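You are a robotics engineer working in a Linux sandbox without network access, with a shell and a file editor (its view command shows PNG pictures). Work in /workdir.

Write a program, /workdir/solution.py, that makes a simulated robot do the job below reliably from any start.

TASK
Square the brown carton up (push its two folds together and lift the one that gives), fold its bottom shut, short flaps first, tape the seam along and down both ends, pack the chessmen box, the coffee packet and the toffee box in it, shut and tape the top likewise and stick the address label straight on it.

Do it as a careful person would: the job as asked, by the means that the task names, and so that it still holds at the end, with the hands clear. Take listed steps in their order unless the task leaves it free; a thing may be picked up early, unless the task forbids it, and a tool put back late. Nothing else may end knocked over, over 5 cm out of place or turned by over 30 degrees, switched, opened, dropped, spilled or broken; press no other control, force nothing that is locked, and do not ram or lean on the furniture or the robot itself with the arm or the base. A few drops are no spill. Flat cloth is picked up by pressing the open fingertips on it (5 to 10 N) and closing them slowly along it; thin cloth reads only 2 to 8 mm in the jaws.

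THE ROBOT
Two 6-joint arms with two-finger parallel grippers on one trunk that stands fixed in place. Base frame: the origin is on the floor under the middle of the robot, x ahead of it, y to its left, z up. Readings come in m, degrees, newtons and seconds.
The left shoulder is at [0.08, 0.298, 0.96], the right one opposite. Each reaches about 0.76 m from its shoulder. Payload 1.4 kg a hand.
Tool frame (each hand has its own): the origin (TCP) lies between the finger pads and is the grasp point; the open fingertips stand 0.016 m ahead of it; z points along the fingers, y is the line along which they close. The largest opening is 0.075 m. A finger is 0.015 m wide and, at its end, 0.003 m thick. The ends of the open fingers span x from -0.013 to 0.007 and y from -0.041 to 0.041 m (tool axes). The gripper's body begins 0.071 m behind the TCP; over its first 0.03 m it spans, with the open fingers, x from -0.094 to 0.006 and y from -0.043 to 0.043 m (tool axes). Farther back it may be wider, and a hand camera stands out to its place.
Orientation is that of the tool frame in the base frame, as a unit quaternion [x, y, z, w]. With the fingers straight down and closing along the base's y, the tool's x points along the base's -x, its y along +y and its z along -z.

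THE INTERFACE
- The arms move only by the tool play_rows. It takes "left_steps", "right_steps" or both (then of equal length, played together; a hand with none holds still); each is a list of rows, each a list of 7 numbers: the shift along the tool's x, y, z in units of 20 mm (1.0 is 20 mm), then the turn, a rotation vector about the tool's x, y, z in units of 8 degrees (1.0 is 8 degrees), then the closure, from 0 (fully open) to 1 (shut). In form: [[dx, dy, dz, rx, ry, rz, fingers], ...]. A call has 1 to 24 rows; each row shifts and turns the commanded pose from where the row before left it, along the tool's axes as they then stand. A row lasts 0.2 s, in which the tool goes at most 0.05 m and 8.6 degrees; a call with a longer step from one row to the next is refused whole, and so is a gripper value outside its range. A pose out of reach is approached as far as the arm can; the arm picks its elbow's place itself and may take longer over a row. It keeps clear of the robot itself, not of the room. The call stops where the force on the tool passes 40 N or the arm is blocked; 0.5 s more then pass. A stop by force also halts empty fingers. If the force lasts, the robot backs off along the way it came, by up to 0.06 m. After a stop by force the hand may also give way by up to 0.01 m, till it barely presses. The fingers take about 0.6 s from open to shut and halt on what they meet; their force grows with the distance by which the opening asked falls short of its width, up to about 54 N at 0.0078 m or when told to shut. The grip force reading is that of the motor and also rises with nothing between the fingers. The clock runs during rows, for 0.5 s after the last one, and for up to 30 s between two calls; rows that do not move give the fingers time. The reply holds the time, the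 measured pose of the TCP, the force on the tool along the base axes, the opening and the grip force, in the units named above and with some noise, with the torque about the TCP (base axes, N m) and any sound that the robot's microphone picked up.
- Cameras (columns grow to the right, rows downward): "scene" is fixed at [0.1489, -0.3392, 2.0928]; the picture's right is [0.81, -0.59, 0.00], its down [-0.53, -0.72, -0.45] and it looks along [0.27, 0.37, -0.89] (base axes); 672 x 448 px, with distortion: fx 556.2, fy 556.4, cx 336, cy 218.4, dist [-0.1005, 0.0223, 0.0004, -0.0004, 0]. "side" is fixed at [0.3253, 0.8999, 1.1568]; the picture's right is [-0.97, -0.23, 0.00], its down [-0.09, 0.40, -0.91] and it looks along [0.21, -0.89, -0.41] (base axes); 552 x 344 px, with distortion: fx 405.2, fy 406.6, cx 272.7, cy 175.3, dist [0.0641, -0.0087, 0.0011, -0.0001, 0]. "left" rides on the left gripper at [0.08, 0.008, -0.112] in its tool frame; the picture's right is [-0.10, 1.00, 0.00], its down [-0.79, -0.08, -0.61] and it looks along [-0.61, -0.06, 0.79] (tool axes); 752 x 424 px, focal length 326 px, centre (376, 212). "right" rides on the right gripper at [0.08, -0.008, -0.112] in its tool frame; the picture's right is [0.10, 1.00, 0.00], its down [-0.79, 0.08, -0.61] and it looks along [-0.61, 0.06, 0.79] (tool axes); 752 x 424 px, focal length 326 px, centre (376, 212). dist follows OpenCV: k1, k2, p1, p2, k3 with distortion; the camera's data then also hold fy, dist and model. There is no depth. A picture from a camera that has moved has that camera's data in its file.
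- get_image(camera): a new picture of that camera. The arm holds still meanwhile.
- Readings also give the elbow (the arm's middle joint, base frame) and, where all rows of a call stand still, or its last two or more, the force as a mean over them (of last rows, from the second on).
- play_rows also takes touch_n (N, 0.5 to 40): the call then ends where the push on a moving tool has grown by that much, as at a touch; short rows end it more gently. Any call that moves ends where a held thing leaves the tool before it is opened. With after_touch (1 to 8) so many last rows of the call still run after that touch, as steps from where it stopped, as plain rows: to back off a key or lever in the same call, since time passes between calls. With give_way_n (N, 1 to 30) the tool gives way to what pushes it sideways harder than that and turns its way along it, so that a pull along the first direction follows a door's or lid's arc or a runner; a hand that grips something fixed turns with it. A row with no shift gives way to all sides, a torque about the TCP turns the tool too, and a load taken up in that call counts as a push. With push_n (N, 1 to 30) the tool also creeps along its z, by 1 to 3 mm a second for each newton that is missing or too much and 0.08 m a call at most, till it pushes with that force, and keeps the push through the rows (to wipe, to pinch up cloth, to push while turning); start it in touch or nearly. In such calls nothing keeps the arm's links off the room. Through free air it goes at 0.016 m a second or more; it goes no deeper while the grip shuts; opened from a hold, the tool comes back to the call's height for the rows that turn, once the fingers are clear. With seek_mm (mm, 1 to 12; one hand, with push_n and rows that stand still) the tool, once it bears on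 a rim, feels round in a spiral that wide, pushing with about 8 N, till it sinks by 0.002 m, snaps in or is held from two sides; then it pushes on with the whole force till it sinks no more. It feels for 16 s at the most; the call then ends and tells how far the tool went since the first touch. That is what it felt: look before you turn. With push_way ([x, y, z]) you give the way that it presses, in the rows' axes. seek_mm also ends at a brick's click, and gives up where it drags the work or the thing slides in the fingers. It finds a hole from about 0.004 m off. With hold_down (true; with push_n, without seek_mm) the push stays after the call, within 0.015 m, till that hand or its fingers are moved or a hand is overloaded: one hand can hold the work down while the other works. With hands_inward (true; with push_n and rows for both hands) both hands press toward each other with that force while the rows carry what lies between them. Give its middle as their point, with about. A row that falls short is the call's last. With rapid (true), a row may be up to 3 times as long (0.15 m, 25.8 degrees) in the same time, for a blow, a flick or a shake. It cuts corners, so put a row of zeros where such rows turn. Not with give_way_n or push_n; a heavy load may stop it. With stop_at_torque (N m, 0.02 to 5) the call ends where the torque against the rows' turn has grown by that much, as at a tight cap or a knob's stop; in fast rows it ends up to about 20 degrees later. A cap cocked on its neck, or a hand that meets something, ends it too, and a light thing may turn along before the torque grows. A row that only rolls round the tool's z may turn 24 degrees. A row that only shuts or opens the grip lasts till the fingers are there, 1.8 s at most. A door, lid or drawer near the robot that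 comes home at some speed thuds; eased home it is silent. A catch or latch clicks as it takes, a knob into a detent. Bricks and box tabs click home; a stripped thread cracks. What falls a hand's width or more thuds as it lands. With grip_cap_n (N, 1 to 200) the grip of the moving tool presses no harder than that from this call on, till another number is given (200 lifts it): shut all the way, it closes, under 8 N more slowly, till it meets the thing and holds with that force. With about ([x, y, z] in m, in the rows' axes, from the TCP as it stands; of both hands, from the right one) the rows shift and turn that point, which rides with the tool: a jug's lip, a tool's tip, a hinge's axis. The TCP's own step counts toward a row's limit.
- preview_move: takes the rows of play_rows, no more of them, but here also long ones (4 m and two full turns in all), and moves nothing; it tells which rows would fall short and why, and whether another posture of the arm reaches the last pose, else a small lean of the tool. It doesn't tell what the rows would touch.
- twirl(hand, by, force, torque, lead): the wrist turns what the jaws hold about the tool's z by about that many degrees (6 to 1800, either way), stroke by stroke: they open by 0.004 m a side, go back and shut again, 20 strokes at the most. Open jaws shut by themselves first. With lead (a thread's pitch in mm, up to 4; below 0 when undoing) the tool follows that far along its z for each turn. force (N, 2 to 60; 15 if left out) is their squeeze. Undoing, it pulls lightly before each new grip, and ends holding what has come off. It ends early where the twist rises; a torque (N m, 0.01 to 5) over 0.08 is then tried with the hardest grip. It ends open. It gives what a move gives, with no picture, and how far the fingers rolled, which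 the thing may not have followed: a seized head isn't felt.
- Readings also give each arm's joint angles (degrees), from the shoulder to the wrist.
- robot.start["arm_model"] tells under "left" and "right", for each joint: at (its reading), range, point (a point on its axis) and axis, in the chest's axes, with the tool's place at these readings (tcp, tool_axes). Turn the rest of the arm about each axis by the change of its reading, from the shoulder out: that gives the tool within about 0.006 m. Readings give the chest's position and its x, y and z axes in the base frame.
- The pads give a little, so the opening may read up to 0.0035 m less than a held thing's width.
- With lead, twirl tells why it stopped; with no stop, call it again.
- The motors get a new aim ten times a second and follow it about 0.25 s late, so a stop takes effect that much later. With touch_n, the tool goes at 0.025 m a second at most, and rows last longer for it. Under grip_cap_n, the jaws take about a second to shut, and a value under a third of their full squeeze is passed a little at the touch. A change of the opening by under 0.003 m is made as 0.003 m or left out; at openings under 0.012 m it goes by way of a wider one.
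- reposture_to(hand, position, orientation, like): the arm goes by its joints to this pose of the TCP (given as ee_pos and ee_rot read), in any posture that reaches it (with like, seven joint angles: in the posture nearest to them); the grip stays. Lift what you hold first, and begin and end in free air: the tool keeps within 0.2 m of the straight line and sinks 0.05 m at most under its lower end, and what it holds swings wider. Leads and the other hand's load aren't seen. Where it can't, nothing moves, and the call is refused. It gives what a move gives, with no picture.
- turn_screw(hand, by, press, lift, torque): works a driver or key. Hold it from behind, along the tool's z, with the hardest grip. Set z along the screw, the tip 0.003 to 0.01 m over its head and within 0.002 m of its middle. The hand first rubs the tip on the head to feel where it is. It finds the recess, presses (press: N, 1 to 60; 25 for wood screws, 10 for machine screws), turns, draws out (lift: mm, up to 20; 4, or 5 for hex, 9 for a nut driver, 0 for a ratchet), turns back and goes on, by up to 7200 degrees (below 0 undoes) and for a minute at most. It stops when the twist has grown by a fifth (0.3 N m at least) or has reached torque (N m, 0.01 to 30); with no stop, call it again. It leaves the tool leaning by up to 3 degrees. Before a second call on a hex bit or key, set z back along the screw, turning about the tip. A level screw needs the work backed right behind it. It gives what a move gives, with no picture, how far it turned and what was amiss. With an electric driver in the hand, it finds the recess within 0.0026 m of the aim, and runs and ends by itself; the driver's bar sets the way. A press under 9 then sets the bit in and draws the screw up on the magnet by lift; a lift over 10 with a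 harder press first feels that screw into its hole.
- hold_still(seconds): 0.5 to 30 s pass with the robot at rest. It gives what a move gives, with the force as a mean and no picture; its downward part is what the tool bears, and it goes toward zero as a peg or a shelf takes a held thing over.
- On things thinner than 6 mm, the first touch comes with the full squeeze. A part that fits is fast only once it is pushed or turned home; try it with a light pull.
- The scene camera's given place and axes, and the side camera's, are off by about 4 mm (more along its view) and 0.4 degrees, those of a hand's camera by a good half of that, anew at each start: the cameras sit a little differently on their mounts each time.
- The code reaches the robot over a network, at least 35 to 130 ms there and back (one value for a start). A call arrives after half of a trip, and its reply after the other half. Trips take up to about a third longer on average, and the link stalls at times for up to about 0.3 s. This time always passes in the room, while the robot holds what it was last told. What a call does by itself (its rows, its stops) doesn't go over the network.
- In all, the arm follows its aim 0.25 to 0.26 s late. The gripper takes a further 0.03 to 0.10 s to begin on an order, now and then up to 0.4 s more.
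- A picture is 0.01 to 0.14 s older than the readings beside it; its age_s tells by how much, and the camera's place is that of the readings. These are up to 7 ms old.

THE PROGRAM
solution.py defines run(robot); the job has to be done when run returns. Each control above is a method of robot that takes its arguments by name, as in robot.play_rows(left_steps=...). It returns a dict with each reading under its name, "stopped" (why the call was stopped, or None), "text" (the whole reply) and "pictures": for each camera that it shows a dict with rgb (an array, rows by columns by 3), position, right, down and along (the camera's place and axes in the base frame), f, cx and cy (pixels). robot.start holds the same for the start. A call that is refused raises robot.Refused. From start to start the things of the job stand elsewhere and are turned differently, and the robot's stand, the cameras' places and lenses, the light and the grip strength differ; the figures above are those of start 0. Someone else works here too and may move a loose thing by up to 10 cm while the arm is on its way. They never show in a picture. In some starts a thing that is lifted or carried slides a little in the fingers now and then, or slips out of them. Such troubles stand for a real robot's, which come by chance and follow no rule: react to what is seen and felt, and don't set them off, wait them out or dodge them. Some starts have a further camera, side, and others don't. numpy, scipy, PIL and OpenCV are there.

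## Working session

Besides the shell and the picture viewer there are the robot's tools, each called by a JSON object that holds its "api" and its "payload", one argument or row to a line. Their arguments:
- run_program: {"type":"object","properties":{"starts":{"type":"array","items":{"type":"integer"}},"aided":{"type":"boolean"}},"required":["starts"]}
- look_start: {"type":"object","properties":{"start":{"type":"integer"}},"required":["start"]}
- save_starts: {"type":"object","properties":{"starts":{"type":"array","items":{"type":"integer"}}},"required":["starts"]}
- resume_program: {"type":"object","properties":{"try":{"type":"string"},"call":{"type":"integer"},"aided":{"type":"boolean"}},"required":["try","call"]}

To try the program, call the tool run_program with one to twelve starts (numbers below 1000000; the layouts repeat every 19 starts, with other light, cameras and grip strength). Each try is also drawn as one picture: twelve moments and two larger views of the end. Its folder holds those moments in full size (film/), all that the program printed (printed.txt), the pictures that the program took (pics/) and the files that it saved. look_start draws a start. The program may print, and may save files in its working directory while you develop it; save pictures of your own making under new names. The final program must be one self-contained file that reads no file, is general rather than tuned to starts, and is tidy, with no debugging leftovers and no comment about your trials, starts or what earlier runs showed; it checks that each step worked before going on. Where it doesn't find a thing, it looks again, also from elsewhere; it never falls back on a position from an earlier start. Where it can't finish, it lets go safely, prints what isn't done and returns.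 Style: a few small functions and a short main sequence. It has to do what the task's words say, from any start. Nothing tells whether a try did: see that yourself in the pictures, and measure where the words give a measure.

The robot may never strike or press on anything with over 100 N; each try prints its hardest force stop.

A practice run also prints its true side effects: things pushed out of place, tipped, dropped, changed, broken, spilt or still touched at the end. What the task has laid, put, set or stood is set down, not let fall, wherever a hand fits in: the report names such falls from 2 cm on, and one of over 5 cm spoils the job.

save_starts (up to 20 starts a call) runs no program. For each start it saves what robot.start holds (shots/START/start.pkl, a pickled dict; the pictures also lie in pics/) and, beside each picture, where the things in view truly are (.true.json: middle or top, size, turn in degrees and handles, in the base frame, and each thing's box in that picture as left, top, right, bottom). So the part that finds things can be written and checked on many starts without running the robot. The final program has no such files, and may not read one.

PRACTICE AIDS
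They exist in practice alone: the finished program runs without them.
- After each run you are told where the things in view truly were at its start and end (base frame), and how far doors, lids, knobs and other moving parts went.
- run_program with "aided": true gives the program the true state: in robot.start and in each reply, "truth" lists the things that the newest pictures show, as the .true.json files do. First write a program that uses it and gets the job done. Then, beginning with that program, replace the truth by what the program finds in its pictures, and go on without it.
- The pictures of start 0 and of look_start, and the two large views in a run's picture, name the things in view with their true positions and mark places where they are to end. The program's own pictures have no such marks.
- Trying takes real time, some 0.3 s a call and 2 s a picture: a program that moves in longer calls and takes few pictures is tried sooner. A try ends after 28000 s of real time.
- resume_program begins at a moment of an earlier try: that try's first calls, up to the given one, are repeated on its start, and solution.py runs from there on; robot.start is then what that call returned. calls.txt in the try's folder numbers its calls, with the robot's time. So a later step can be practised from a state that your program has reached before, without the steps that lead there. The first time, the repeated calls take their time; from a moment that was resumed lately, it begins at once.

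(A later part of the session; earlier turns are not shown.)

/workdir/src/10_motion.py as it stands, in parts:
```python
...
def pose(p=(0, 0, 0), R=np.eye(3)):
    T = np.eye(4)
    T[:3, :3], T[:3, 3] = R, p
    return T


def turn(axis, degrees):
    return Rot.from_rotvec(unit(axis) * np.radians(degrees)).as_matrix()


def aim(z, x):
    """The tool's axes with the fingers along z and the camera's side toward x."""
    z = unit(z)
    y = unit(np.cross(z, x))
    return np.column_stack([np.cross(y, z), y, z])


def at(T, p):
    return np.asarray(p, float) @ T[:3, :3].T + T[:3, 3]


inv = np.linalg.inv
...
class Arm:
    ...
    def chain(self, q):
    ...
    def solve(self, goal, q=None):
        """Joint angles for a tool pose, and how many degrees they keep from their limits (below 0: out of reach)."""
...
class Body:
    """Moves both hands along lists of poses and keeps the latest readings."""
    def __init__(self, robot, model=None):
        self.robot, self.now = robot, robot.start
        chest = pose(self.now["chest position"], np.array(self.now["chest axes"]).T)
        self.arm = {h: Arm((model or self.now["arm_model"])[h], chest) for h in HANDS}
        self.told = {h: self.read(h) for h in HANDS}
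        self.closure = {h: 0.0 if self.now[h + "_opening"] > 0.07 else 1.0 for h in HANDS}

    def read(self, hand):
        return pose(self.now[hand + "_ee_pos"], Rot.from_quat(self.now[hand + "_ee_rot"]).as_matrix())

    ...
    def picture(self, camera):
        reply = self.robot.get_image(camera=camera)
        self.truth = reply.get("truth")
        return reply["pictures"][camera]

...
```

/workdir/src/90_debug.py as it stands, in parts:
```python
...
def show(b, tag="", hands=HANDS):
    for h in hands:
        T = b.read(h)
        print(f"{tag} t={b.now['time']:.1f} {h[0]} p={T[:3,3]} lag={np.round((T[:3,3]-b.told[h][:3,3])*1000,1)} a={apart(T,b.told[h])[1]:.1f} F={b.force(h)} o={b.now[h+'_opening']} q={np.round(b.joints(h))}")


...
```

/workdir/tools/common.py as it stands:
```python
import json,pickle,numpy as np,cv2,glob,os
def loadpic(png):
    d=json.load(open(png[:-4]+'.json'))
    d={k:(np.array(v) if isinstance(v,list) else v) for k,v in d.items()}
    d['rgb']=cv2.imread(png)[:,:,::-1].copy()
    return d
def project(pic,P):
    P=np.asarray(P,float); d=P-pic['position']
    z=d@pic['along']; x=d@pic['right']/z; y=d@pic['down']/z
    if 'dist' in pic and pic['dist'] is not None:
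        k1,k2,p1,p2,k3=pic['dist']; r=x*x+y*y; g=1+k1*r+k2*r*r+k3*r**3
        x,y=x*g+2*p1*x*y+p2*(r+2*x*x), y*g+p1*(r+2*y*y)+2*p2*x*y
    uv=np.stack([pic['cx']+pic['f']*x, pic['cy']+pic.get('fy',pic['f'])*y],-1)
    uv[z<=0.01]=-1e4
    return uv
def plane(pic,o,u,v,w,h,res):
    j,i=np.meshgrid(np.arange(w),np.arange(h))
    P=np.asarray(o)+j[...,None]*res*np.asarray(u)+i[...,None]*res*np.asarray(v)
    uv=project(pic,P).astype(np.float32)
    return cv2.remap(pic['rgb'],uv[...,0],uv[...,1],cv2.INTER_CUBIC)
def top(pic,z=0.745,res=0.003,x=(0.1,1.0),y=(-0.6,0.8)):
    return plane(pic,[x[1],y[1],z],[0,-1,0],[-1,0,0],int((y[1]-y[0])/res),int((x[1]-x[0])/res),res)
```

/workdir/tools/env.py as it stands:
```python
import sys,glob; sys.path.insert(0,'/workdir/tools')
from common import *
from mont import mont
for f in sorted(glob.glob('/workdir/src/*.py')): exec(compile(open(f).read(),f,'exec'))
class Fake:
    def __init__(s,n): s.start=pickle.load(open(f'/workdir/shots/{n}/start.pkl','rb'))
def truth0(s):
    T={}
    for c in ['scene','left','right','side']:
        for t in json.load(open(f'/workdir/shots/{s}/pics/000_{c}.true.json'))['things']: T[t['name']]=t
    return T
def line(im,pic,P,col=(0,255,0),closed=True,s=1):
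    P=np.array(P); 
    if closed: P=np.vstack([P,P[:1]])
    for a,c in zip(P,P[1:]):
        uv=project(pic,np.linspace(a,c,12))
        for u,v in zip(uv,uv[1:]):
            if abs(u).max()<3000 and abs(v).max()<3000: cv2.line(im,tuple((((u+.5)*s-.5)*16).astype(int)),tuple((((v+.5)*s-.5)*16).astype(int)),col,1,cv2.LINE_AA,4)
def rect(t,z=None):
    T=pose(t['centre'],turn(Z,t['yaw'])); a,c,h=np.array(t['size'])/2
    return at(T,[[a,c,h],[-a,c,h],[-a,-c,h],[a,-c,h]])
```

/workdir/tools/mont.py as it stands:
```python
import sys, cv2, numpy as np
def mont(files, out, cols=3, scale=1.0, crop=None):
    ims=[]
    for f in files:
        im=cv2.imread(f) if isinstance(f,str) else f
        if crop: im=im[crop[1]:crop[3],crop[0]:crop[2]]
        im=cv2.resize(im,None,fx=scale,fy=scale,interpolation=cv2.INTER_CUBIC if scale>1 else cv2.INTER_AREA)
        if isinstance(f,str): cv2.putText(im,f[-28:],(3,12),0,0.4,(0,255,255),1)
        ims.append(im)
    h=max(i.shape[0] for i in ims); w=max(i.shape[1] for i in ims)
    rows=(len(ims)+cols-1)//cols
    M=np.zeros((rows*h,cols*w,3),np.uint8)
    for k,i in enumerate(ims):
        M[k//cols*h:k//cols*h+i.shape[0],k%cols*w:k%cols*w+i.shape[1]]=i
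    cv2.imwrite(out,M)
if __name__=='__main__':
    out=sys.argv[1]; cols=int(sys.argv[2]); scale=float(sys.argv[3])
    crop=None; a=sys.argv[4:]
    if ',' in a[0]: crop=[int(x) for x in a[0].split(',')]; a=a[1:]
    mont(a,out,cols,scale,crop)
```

```bash
cd /workdir; ls runs/008_start16; python3 tools/mont.py v/a.png 3 0.85 $(for s in 16 35 54; do ls runs/008_start$s/pics/*left.png | sed -n '4p;12p'; ls runs/008_start$s/pics/*right.png | sed -n '8p'; done)
```

```text
calls.txt
film
film.png
log.pkl
pics
printed.txt
solution.py
```

View /workdir/v/a.png

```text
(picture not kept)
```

```bash
cd /workdir; cat > src/20_vision.py <<'E'


CUBE = np.array([[i, j, k] for i in (0, 1) for j in (0, 1) for k in (0, 1)])
EDGES = np.array([(a, a | bit) for a in range(8) for bit in (1, 2, 4) if not a & bit])


def block(x, y, z):
    """The corners of a box with these spans."""
    return np.where(CUBE, [x[1], y[1], z[1]], [x[0], y[0], z[0]]).astype(float)


class View:
    """A picture, its camera and the part of it that the robot doesn't hide."""

    def __init__(self, picture):
        R = np.column_stack([picture[k] for k in ("right", "down", "along")])
        self.pose = self.given = pose(picture["position"], Rot.from_matrix(R).as_matrix())
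        self.focal = np.array([picture["f"], picture.get("fy", picture["f"])])
        self.centre = np.array([picture["cx"], picture["cy"]]) - 0.5
        self.dist = picture.get("dist", np.zeros(5))
        self.rgb = cv2.GaussianBlur(picture["rgb"].astype(np.float32), (0, 0), 0.7)
        grey = (np.ptp(self.rgb, axis=2) < 0.2 * self.rgb.max(2)) & (self.rgb.max(2) > 90) & (self.rgb.max(2) < 250)
        if grey.sum() > 2000:
            cast = np.median(self.rgb[grey] / self.rgb[grey].mean(1, keepdims=True), axis=0)
            self.rgb /= cast
        self.free = np.ones(self.rgb.shape[:2], np.uint8)

    def pixels(self, p):
        """Where points in the camera's own frame show."""
        k1, k2, p1, p2, k3 = self.dist
        x, y = np.moveaxis(np.clip(p[..., :2] / np.maximum(p[..., 2:], 0.004), -20, 20), -1, 0)
        r = np.minimum(x * x + y * y, 1.5)
        g = 1 + r * (k1 + r * (k2 + r * k3))
        return np.stack([x * g + 2 * p1 * x * y + p2 * (r + 2 * x * x), y * g + p1 * (r + 2 * y * y) + 2 * p2 * x * y], -1) * self.focal + self.centre

    def local(self, p):
        return at(inv(self.pose), p)

    def project(self, p):
        return self.pixels(self.local(p))

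    def cover(self, shapes):
        """The mask of convex shapes, given by their corners in the camera's frame."""
        mask = np.zeros_like(self.free)
        for shape in shapes:
            if shape[:, 2].max() > 0.004:
                cv2.fillConvexPoly(mask, cv2.convexHull(np.round(self.pixels(shape) * 8).astype(np.int32)), 1, shift=3)
        return mask


def sample(image, uv):
    flat = np.asarray(uv, np.float32).reshape(len(uv), -1, 2)
    return cv2.remap(image, flat[..., 0], flat[..., 1], cv2.INTER_LINEAR).reshape(np.shape(uv)[:-1] + image.shape[2:])


def ramp(value, low, high):
    return np.clip((value - low) / (high - low), 0, 1)


def brown(rgb):
    r, g, b = np.moveaxis(rgb, -1, 0)
    hue = (g - b) / np.maximum(r - b, 1)
    return (ramp((r - b) / (r + 12), 0.1, 0.5) * ramp(hue, 0.33, 0.5)).astype(np.float32)


def outline(view, boxes, spacing=5):
    """Points on the silhouette of boxes, as weights on their corners, with their outward normals."""
    corners = boxes.reshape(-1, 3)
    pairs = (EDGES + 8 * np.arange(len(boxes))[:, None, None]).reshape(-1, 2)
    pairs = pairs[(corners[pairs, 2] > 0.02).all(1)]
    ends = view.pixels(corners)[pairs]
    along = ends[:, 1] - ends[:, 0]
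    length = np.linalg.norm(along, axis=1)
    counts = np.minimum(length / spacing, 60).astype(int) * (length > 2 * spacing)
    edge = np.repeat(np.arange(len(pairs)), counts)
    if not len(edge):
        return np.zeros((0, len(corners))), np.zeros((0, 2))
    s = np.concatenate([(np.arange(n) + 0.5) / n for n in counts if n])
    weights = np.zeros((len(edge), len(corners)))
    weights[np.arange(len(edge))[:, None], pairs[edge]] = np.column_stack([1 - s, s])
    uv = view.pixels(weights @ corners)
    normal = along[edge][:, ::-1] * [1, -1] / length[edge, None]
    covered = np.zeros((2, len(uv)), bool)
    for box in boxes:
        hull = cv2.convexHull(view.pixels(box).astype(np.float32))[:, 0]
        side = np.roll(hull, -1, 0) - hull
        for k, sign in enumerate((1, -1)):
            for gap in (0.05, 3):
                d = (uv + sign * gap * normal)[:, None] - hull
                covered[k] |= (side[:, 0] * d[..., 1] - side[:, 1] * d[..., 0] >= 0).all(1)
    normal[covered[0]] *= -1
    keep = covered[0] != covered[1]
    return weights[keep], normal[keep]


def match(view, score, uv, normal, reach):
    """For each outline point, the nearest clear fall of the score along its normal, and whether there is one."""
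    if not len(uv):
        return uv, np.zeros(0, bool), np.zeros(0, bool)
    steps = np.arange(-reach - 4, reach + 4.1, 0.5)
    line = uv[:, None] + steps[:, None] * normal[:, None]
    values, free = sample(score, line), sample(view.free.astype(np.float32), line) > 0.99
    near = values[:, 5:-11] + values[:, 7:-9] - values[:, 9:-7] - values[:, 11:-5]
    wide = (values[:, :-16] - values[:, 16:]) * (free[:, :-16] & free[:, 16:])
    best = np.argmax((near + wide) * (wide > 0.3) * (1 - 0.5 * (steps[8:-8] / reach) ** 2), axis=1)
    rows = np.arange(len(uv))
    found = (wide[rows, best] > 0.3) & (best > 0) & (best < near.shape[1] - 1)
    return line[rows, best + 8], found, free[:, len(steps) // 2]


def fit(views, scores, model, x, spread, reaches, prior=None):
    """Adjust x until model(x), boxes in each camera's frame, lies on the pictured outlines.

    Returns x, the share of the outline that is met in each view, and what is left of x's spread."""
    x, spread = np.array(x, float), np.array(spread, float)
    prior = x.copy() if prior is None else prior
    for reach in reaches:
        seen, shown = [], []
        for view, score, boxes in zip(views, scores, model(x)):
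            weights, normal = outline(view, boxes)
            target, found, free = match(view, score, view.pixels(weights @ boxes.reshape(-1, 3)), normal, reach)
            seen.append((weights[found], normal[found], target[found]))
            shown.append(free.sum())

        def misses(x):
            return [((v.pixels(w @ b.reshape(-1, 3)) - t) * n).sum(1) for v, b, (w, n, t) in zip(views, model(x), seen)]

        for _ in range(2):
            r = np.concatenate(misses(x))
            J = np.column_stack([(np.concatenate(misses(x + 0.01 * d)) - r) / 0.01 for d in np.diag(spread)])
            step = np.zeros(len(x))
            for scale in (reach / 2, reach / 4, reach / 5, reach / 5):
                w = 0.3 / (1 + ((r + J @ step) / scale) ** 2) / max(1, reach / 6) ** 2
                H = J.T * w @ J + np.eye(len(x))
                step = -np.linalg.solve(H, J.T @ (w * r) + (x - prior) / spread)
            x += step * spread
    met = np.array([(np.abs(r) < 2).sum() / max(n, 12) for r, n in zip(misses(x), shown)])
    return x, met, np.sqrt(np.diag(inv(H))) * spread


def nudge(x):
    """A pose from a shift and a rotation vector in degrees."""
    return pose(x[:3], Rot.from_rotvec(np.radians(x[3:6])).as_matrix())


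LONG, WIDE, CARD, FLAP = 0.22, 0.15, 0.0035, 0.075


def carton(angle=90, bottom=(0, 0, 0, 0), top=(0, 0, 0, 0)):
    """Walls and flaps (front, right, back, left) about the carton's middle: x along the seam, z toward its top."""
    way = np.array([np.cos(np.radians(angle)), np.sin(np.radians(angle)), 0])
    corner, boxes = -(LONG * X + WIDE * way) / 2, []
    for i, (length, along) in enumerate(((LONG, X), (WIDE, way), (LONG, -X), (WIDE, -way))):
        wall = pose(corner, np.column_stack([along, np.cross(Z, along), Z]))
        half = 0.047 if i % 2 else 0.0507
        boxes.append(at(wall, block((0, length), (-CARD, 0), (-half, half))))
        for sign, fold in ((-1, bottom[i]), (1, top[i])):
            hinge = wall @ pose((0, 0, sign * half), turn(X, -sign * fold))
            boxes.append(at(hinge, block((0.003, length - 0.003), (-CARD, 0), (0, sign * FLAP))))
        corner = corner + length * along
    return np.array(boxes)
E
cat >> tools/env.py <<'E'
def draw(view,boxes,col=(0,255,0),im=None,local=False):
    if im is None: im=np.clip(view.rgb[:,:,::-1]*(0.6+0.4*view.free[...,None]),0,255).astype(np.uint8).copy()
    B=boxes if local else view.local(boxes)
    w,n=outline(view,B,2)
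    for u in view.pixels(w@B.reshape(-1,3)):
        if 0<=u[0]<im.shape[1]-1 and 0<=u[1]<im.shape[0]-1: im[int(round(u[1])),int(round(u[0]))]=col
    return im
def rd(r,h): return pose(r[h+'_ee_pos'],Rot.from_quat(r[h+'_ee_rot']).as_matrix())
def jq(r,h): return np.array(r[h+'_joint angles'])[[0,1,3,4,5,6]]
def vec(T): return np.r_[T[:3,3]*1000,np.degrees(Rot.from_matrix(T[:3,:3]).as_rotvec())]
E
cat > tools/cal1.py <<'E'
exec(open('/workdir/tools/env.py').read())
np.set_printoptions(precision=1)
res={}
for run in sys.argv[1:]:
    s=int(run.split('start')[1]); t=truth0(s%19)['brown carton']
    C=pose(t['centre'],turn(Z,t['yaw']))@pose((0.075,0,0.0041),np.column_stack([X,Z,-Y]))
    B=at(C,carton(2)); log=pickle.load(open(f'runs/{run}/log.pkl','rb')); ims=[]
    for r in log:
        if r['name']!='get_image' or r['args']['camera']=='scene': continue
        h=r['args']['camera']; v=View(loadpic(f"runs/{run}/pics/{r['n']:03d}_{h}.png"))
        dark=cv2.morphologyEx((v.rgb.max(2)<45).astype(np.uint8),cv2.MORPH_OPEN,np.ones((9,9))); v.free=1-cv2.dilate(dark,np.ones((11,11)))
        x,met,sd=fit([v],[brown(v.rgb)],lambda x:[at(inv(v.given@nudge(x)),B)],np.zeros(6),[.01]*3+[3]*3,(40,30,20,12,8,5,4,3))
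        v.pose=v.given@nudge(x); T=rd(r,h); true=v.pose@inv(v.given)@T
        print(s,h[0],jq(r,h),'tool err',vec(inv(T)@true),np.round(met*100),sd*[1e3,1e3,1e3,1,1,1])
        res.setdefault((s,h),[]).append((jq(r,h),T,true,met[0],sd)); ims.append(draw(v,B))
pickle.dump(res,open('v/cal.pkl','wb')); mont(ims[2::5],'v/a.png',3,0.88)
E
python3 tools/cal1.py 008_start16 008_start35 008_start54 > v/out.txt; head -40 v/out.txt; sed -n 65,70p v/out.txt
```

```text
Traceback (most recent call last):
  File "/workdir/tools/cal1.py", line 13, in <module>
    v.pose=v.given@nudge(x); T=rd(r,h); true=v.pose@inv(v.given)@T
                               ~~^^^^^
  File "<string>", line 29, in rd
KeyError: 'left_ee_pos'
```

View /workdir/v/a.png

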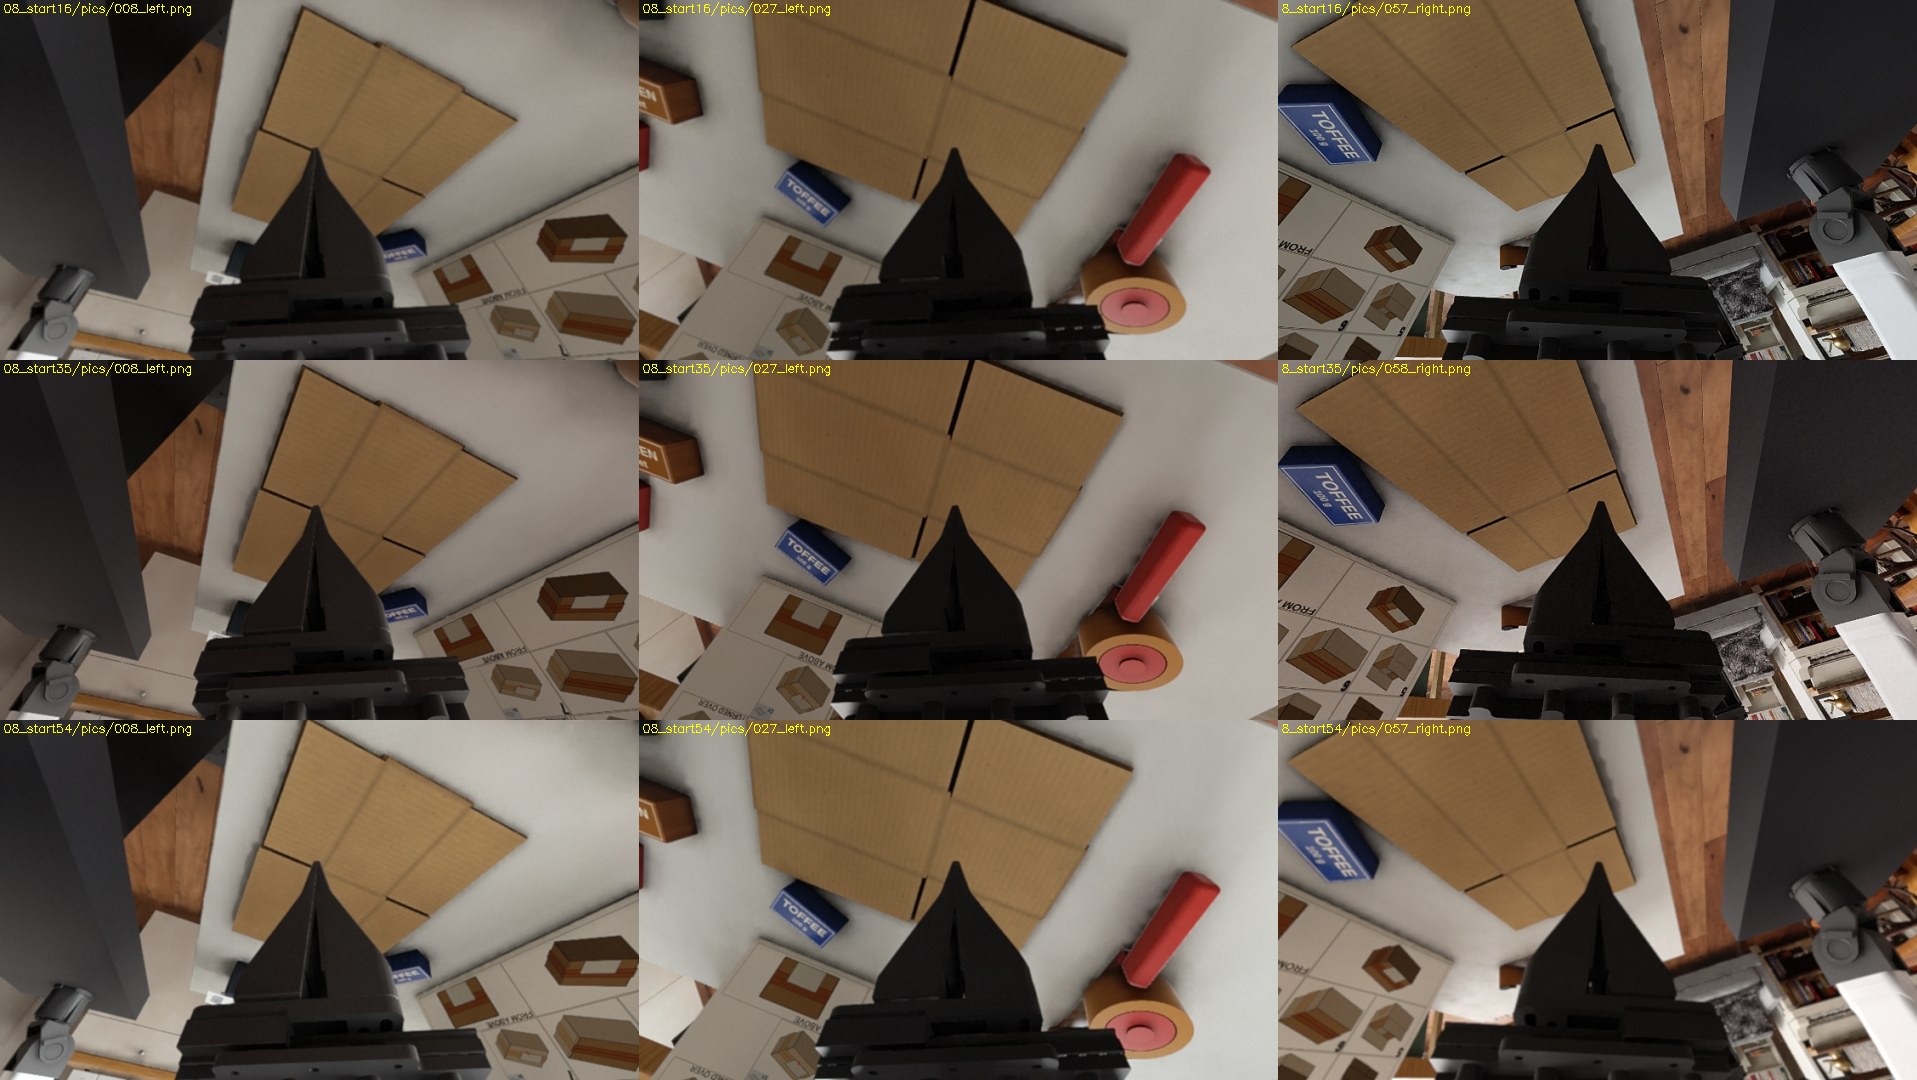

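```bash
cd /workdir; sed -i "s/        if r\['name'\]!='get_image' or/        if r['name']!='get_image': last=r\n        if r['name']!='get_image' or/; s/rd(r,h)/rd(last,h)/; s/jq(r,h)/jq(last,h)/g" tools/cal1.py; time python3 tools/cal1.py 008_start16 008_start35 008_start54 > v/out.txt; head -38 v/out.txt; sed -n 65,70p v/out.txt
```

```text
16 l [ 14.   28.6  90.6  57.7  81.3 -92.9] tool err [ 1.5 -0.3 -0.9 -1.6 -2.7  0.9] [83.] [2.1 2.4 0.4 0.4 0.3 0.3]Traceback (most recent call last):
  File "/workdir/tools/cal1.py", line 11, in <module>
    h=r['args']['camera']; v=View(loadpic(f"runs/{run}/pics/{r['n']:03d}_{h}.png"))
                                  ~~~~~~~^^^^^^^^^^^^^^^^^^^^^^^^^^^^^^^^^^^^^^^^^
  File "/workdir/tools/common.py", line 3, in loadpic
    d=json.load(open(png[:-4]+'.json'))
                ~~~~^^^^^^^^^^^^^^^^^^
FileNotFoundError: [Errno 2] No such file or directory: 'runs/008_start16/pics/005_left.json'

real	0m0.600s
user	0m0.822s
sys	0m0.060s
```

```bash
cd /workdir; ls runs/008_start16/pics/*.png | head -12 | xargs -n1 basename | xargs; head -12 runs/008_start16/calls.txt | xargs
python3 - <<'E'
s=open('tools/cal1.py').read()
s=s.replace('''loadpic(f"runs/{run}/pics/{r['n']:03d}_{h}.png")''','loadpic(fs.pop(0))').replace("ims=[]","ims=[]; fs=[f for f in sorted(glob.glob(f'runs/{run}/pics/*.png')) if '/000_' not in f]")
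open('tools/cal1.py','w').write(s)
E
time python3 tools/cal1.py 008_start16 008_start35 008_start54 > v/out.txt; head -38 v/out.txt; sed -n 65,70p v/out.txt
```

```text
000_left.png 000_right.png 000_scene.png 000_side.png 003_left.png 006_left.png 008_left.png 011_left.png 013_left.png 015_left.png 017_left.png 020_left.png
1 0.8 s play_rows 2 4.4 s play_rows 3 4.5 s get_image 4 6.9 s play_rows 5 6.9 s get_image 6 10.2 s play_rows 7 10.2 s get_image 8 12.3 s play_rows 9 12.4 s get_image 10 13.9 s play_rows 11 13.9 s get_image 12 15.3 s play_rows
16 l [ 14.   28.6  90.6  57.7  81.3 -92.9] tool err [ 1.5 -0.3 -0.9 -1.6 -2.7  0.9] [83.] [2.1 2.4 0.4 0.4 0.3 0.3]
16 l [ 51.   21.9  93.1  68.8 125.9 -91.2] tool err [-6.3  2.6  6.   0.9 -2.5  1. ] [84.] [2.9 2.8 0.6 0.4 0.4 0.2]
16 l [  2.   10.9 106.2  65.9  79.2 -58.2] tool err [ 1.7  2.2 -0.7  0.8 -3.4  0.4] [99.] [2.2 3.2 1.  0.4 0.3 0.3]
16 l [ 44.   26.   86.1  65.7 109.7 -36.1] tool err [-5.2 -5.1  5.8  1.6 -0.7  0.2] [85.] [3.5 3.1 1.5 0.4 0.5 0.2]
16 l [ 37.9  -7.2 118.2  49.8 115.7 -32.4] tool err [-2.4 -5.3 -1.2  1.8 -0.2  0.3] [96.] [3.5 4.8 0.9 0.6 0.5 0.2]
16 l [ 58.   -4.  121.1  45.2 120.7 -28.8] tool err [-1.8 -7.6  4.5  1.7 -0.2  0.5] [90.] [3.6 4.2 2.6 0.5 0.5 0.3]
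16 l [ 39.   -0.2 114.3  54.6 108.2 -26.2] tool err [-3.  -5.7 -0.4  1.8  0.1 -0.2] [97.] [2.8 4.4 1.  0.6 0.4 0.1]
16 l [ 42.2  35.9  86.3  67.7 112.  -11.9] tool err [-0.  -0.2  3.9  2.8  0.3 -0.1] [99.] [1.7 1.9 0.4 0.3 0.3 0.1]
16 l [  1.    4.2 100.8  68.1  73.3  -3.1] tool err [ 0.6  0.9 -2.8  2.8 -1.1  0.5] [97.] [2.6 3.2 1.3 0.4 0.3 0.1]
16 l [ 41.1  32.   86.   69.9 102.9  23.9] tool err [ 3.  -0.6  1.8  2.4  0.9 -0.3] [99.] [2.5 1.9 0.5 0.3 0.3 0.2]
16 l [ 9.  22.  93.8 65.2 79.1 32.9] tool err [ 4.8  0.7 -3.7  2.5  0.5  0.8] [98.] [3.6 1.7 1.3 0.3 0.4 0.3]
16 l [ 54.   42.9  68.2  81.8 122.9  33.9] tool err [ 5.3 -1.9  5.7  1.7  2.1  0.3] [101.] [2.5 1.5 0.7 0.2 0.3 0.2]
16 l [ 11.   -6.  136.4  25.6  57.1  54.9] tool err [ 4.3  1.  -7.3  2.2  1.3  0.4] [97.] [3.7 3.7 0.6 0.5 0.5 0.4]
16 l [37.9 28.5 85.6 71.6 99.8 60.9] tool err [ 5.6 -1.3  1.   0.9  1.8 -0.1] [98.] [2.1 1.7 0.3 0.3 0.3 0.1]
16 l [-15.1  16.4 110.8  51.2  52.4  93.8] tool err [ 9.7 -3.4 -6.4  0.4  1.6  0.4] [90.] [6.9 2.8 0.8 0.4 1.  0.1]
16 l [  4.7  -7.8 125.9  33.3  53.4  99.6] tool err [9.6 6.3 0.1 0.9 1.4 1.3] [96.] [4.9 6.4 1.7 0.7 0.6 0.4]
16 r [ 57.9  20.1 115.4   2.6 108.9 -71.5] tool err [ 8.6 10.9  4.6 -1.5 -1.7 -1.4] [100.] [2.7 2.3 0.5 0.3 0.3 0.5]
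16 r [ 22.1  42.9  64.9  70.   63.4 -70. ] tool err [ 6.6  1.  -4.1 -1.  -2.6  0.4] [99.] [2.2 1.3 0.7 0.2 0.2 0.3]
16 r [ 34.   27.2  80.8  57.2  70.7 -66.3] tool err [ 9.   4.7 -0.8 -1.2 -2.1 -0. ] [100.] [2.8 2.  1.4 0.3 0.3 0.4]
16 r [ 60.8   7.  118.1  30.  113.6 -61.4] tool err [ 7.6  9.1  8.8 -2.  -1.9 -1.2] [87.] [3.3 1.4 1.6 0.3 0.4 0.4]
16 r [ 41.9  12.   94.   43.9  84.1 -53.2] tool err [ 7.1  3.2  3.3 -2.2 -1.1 -0.4] [98.] [3.8 3.4 3.  0.4 0.4 0.5]
16 r [ 35.1  44.   43.8  82.9  87.  -29.2] tool err [ 8.9 -3.2  2.6 -3.2 -0.7 -0. ] [98.] [4.4 3.  1.4 0.5 0.5 0.5]
16 r [ 44.9  28.5  71.3  70.4  75.1 -17. ] tool err [10.3 -7.6 -1.2 -3.1 -0.1 -0.2] [99.] [2.2 3.3 0.9 0.3 0.3 0.4]
16 r [33.9 19.3 92.5 58.4 59.1  0.9] tool err [ 3.  -6.2 -7.8 -2.7  0.7  0.3] [99.] [1.5 3.6 0.8 0.4 0.2 0.3]
16 r [ 55.9  34.1  57.7  74.2 101.8  19.7] tool err [10.  -0.1  0.8 -1.1  2.  -0.3] [97.] [3.3 3.8 0.8 0.5 0.4 0.2]
16 r [ 57.8  43.9  42.9  83.  107.8  31.6] tool err [ 8.7 -2.8  2.  -0.6  2.6 -0.3] [98.] [3.7 2.6 0.8 0.3 0.4 0.2]
16 r [30.9 42.6 60.  83.4 61.1 31.8] tool err [-2.7 -4.1 -7.4 -2.3  1.6  0.1] [100.] [2.8 2.6 1.2 0.3 0.4 0.2]
16 r [49.9 34.  80.9 44.  99.8 33.9] tool err [ 8.2 -6.  -0.2 -0.6  2.4 -0.4] [98.] [2.4 1.3 0.9 0.2 0.3 0.1]
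16 r [ 25.   15.2 119.   11.7  56.2  39.1] tool err [ 2.7 -6.5 -8.  -1.4  1.7  0. ] [97.] [2.7 4.1 3.8 0.5 0.3 0.4]
16 r [36.9 24.  74.  62.7 73.8 45.9] tool err [ 5.1 -5.  -4.9 -0.6  1.9  0. ] [99.] [3.9 4.2 2.8 0.5 0.4 0.3]
16 r [54.8 42.2 47.5 70.2 90.6 66.6] tool err [-0.4 -8.1 -0.5  0.9  2.8 -0.3] [99.] [3.1 1.6 0.9 0.2 0.4 0.2]
16 r [23.  59.5 42.3 83.3 54.  93.9] tool err [-2.9 -1.3 -9.3 -0.2  2.3  0.4] [82.] [7.  4.  1.8 0.7 1.1 0.1]
35 l [ 13.7  29.   90.   58.1  81.3 -93. ] tool err [ 1.6  0.3 -2.7 -1.5 -2.6  1.1] [83.] [2.  2.3 0.4 0.4 0.3 0.3]
35 l [ 51.2  22.   92.8  69.  125.9 -91. ] tool err [-5.1  2.8  4.5  0.9 -2.4  1.2] [85.] [2.9 2.9 0.6 0.4 0.4 0.2]
35 l [  2.2  10.9 106.   66.   79.3 -57.8] tool err [ 1.5  2.1 -2.5  0.7 -3.3  0.7] [100.] [2.3 3.3 1.  0.5 0.3 0.3]
35 l [ 44.3  26.3  85.8  65.8 109.9 -35.8] tool err [-4.3 -4.6  3.9  1.6 -0.6  0.5] [98.] [3.6 3.  1.5 0.4 0.5 0.2]
35 l [ 38.1  -6.7 117.4  50.5 115.9 -32. ] tool err [-0.4 -4.2 -1.6  2.  -0.4  0.8] [98.] [3.4 4.5 0.9 0.6 0.5 0.1]
35 l [ 57.5  -4.  121.2  44.6 120.6 -29.7] tool err [-2.  -7.8  2.3  1.5  0.1  0.7] [99.] [4.  4.4 2.8 0.6 0.5 0.3]
54 l [ 14.1  29.1  89.8  58.1  81.  -93. ] tool err [-4.7 -1.5  4.2 -1.4 -2.3  0.6] [83.] [2.1 2.3 0.4 0.4 0.3 0.3]
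54 l [ 51.2  22.3  92.6  69.  125.9 -90.9] tool err [-11.7   1.   11.6   1.2  -2.2   1. ] [83.] [2.7 2.6 0.5 0.4 0.4 0.1]
54 l [  2.2  11.  106.2  65.9  79.  -58. ] tool err [-6.   1.4  3.5  0.9 -2.7  0.3] [99.] [2.1 3.1 0.9 0.4 0.3 0.3]
54 l [ 44.2  26.6  85.2  66.2 109.6 -35.8] tool err [-9.2 -4.7 11.4  2.  -0.6  0.3] [83.] [3.5 3.  1.4 0.4 0.5 0.2]
54 l [ 38.2  -6.3 117.5  50.2 116.  -31.7] tool err [-6.7 -4.4  5.1  2.2 -0.   0.5] [98.] [3.3 4.2 0.9 0.6 0.5 0.1]
54 l [ 58.1  -4.1 121.1  44.9 120.6 -28.8] tool err [-5.4 -7.9  9.4  2.  -0.2  0.5] [90.] [3.5 4.1 2.4 0.5 0.5 0.2]
real	0m23.560s
user	0m32.809s
sys	0m0.390s
```

```bash
cd /workdir; cat > tools/cal2.py <<'E'
exec(open('/workdir/tools/env.py').read())
from scipy.optimize import least_squares
np.set_printoptions(precision=2)
res=pickle.load(open('v/cal.pkl','rb'))
for (s,h),L in res.items():
    b=Body(Fake(s%19)); A=b.arm[h]
    t=truth0(s%19)['brown carton']; C=pose(t['centre'],turn(Z,t['yaw']))
    P=at(C,[[x,y,0] for x in (-.11,.075,.26) for y in (-.12,0,.12)])
    K=pose([0.08,0,-0.112],aim([-0.61,0,0.79],Y))
    print(s,h,'model vs read',np.std([vec(inv(A.chain(q)[0])@T) for q,T,*_ in L],0))
    def grav(q):
        T,p,a=A.chain(q); cm=[(p[1]+p[2])/2,(p[2]+p[3])/2,p[4],at(T,(-0.044,0,-0.1))]; m=[1.4,1.0,0.8,0.7]
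        return np.array([sum(np.cross(c-p[j],-9.8*mm*Z)@a[j] for c,mm in list(zip(cm,m))[j-1:]) for j in (1,2,3,4)])
    G=[grav(l[0]) for l in L]
    def f(x,mode):
        out=[]
        for (q,T,true,met,sd),g in zip(L,G):
            dq=x[:6].copy()
            if mode>=1: dq[1:5]+=x[12:16]*g
            M=A.chain(q+dq)[0]@inv(A.chain(q)[0])@T@K@nudge(x[6:12]*[.001,.001,.001,1,1,1])
            a=at(inv(M),P); c=at(inv(true@K),P); ok=(abs(c[:,0]/c[:,2])<1.1)&(abs(c[:,1]/c[:,2])<.65)
            out.append(((a[:,:2]/a[:,2:]-c[:,:2]/c[:,2:])*326)[ok].ravel())
        return np.r_[np.concatenate(out),x/np.r_[[3]*6,[5]*3,[.5]*3,[.5]*4]]
    for mode in (0,1):
        r=least_squares(f,np.zeros(16),args=(mode,)); print('  ',mode,r.x[:6],r.x[6:12],r.x[12:],'rms px',np.round(np.sqrt(np.mean(r.fun[:-16]**2)),2))
print(np.mean(G,0),np.std(G,0))
E
python3 tools/cal2.py
```

```text
16 left model vs read [0.22 0.29 0.22 0.06 0.05 0.06]
   0 [-1.55  0.03  0.53 -0.66 -3.37 -1.76] [ 1.83  0.59 -2.99  0.06  0.09  0.15] [0. 0. 0. 0.] rms px 1.58
   1 [-1.56 -0.17  0.22 -0.94 -3.37 -1.73] [ 1.94  1.15 -3.82  0.02  0.05  0.16] [ 0.04  0.09  0.11 -0.63] rms px 1.54
16 right model vs read [0.29 0.26 0.24 0.07 0.05 0.05]
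   0 [-1.76  0.96  0.08  0.68 -3.25 -1.65] [ 1.42  2.36 -6.85 -0.06 -0.2  -0.39] [0. 0. 0. 0.] rms px 1.34
   1 [-1.68  0.43 -1.16  0.78 -3.12 -1.64] [ 0.9  -0.11 -4.01 -0.13 -0.16 -0.28] [0.01 0.21 0.51 1.15] rms px 1.2
35 left model vs read [0.25 0.22 0.18 0.07 0.05 0.07]
   0 [-1.57  0.1   0.53 -0.74 -3.34 -2.22] [ 1.03  1.44 -5.21  0.06  0.22  0.02] [0. 0. 0. 0.] rms px 1.4
   1 [-1.6   0.24  0.37 -0.83 -3.36 -2.23] [ 0.84  1.44 -5.93 -0.04  0.21  0.05] [ 0.02  0.01  0.25 -0.63] rms px 1.34
35 right model vs read [0.16 0.19 0.33 0.06 0.05 0.06]
   0 [-1.85  0.83  0.21  0.61 -3.25 -1.59] [ 0.25  4.24 -6.98  0.04 -0.36 -0.39] [0. 0. 0. 0.] rms px 1.36
   1 [-1.81  0.33 -1.07  0.71 -3.17 -1.57] [-0.18  1.93 -4.22 -0.02 -0.32 -0.33] [0.01 0.23 0.39 1.15] rms px 1.24
54 left model vs read [0.2  0.15 0.2  0.07 0.05 0.07]
   0 [-1.61  0.09  0.36 -0.53 -3.31 -1.85] [-0.25  3.56  5.11  0.5   0.11  0.09] [0. 0. 0. 0.] rms px 1.44
   1 [-1.61 -0.1  -0.44 -0.68 -3.31 -1.85] [-0.19  3.65  4.56  0.42  0.09  0.09] [ 0.04  0.16  0.17 -0.53] rms px 1.37
54 right model vs read [0.27 0.25 0.23 0.04 0.05 0.05]
   0 [-1.83  0.85  0.08  0.72 -3.28 -1.88] [ 1.31  2.13 -1.03 -0.1  -0.33 -0.27] [0. 0. 0. 0.] rms px 1.33
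   1 [-1.77  0.07 -0.74  0.67 -3.17 -1.81] [ 0.64  0.2   1.6  -0.13 -0.24 -0.22] [0.03 0.17 0.48 1.  ] rms px 1.23
[9.6  5.47 0.69 0.06] [1.55 0.22 0.29 0.14]
```

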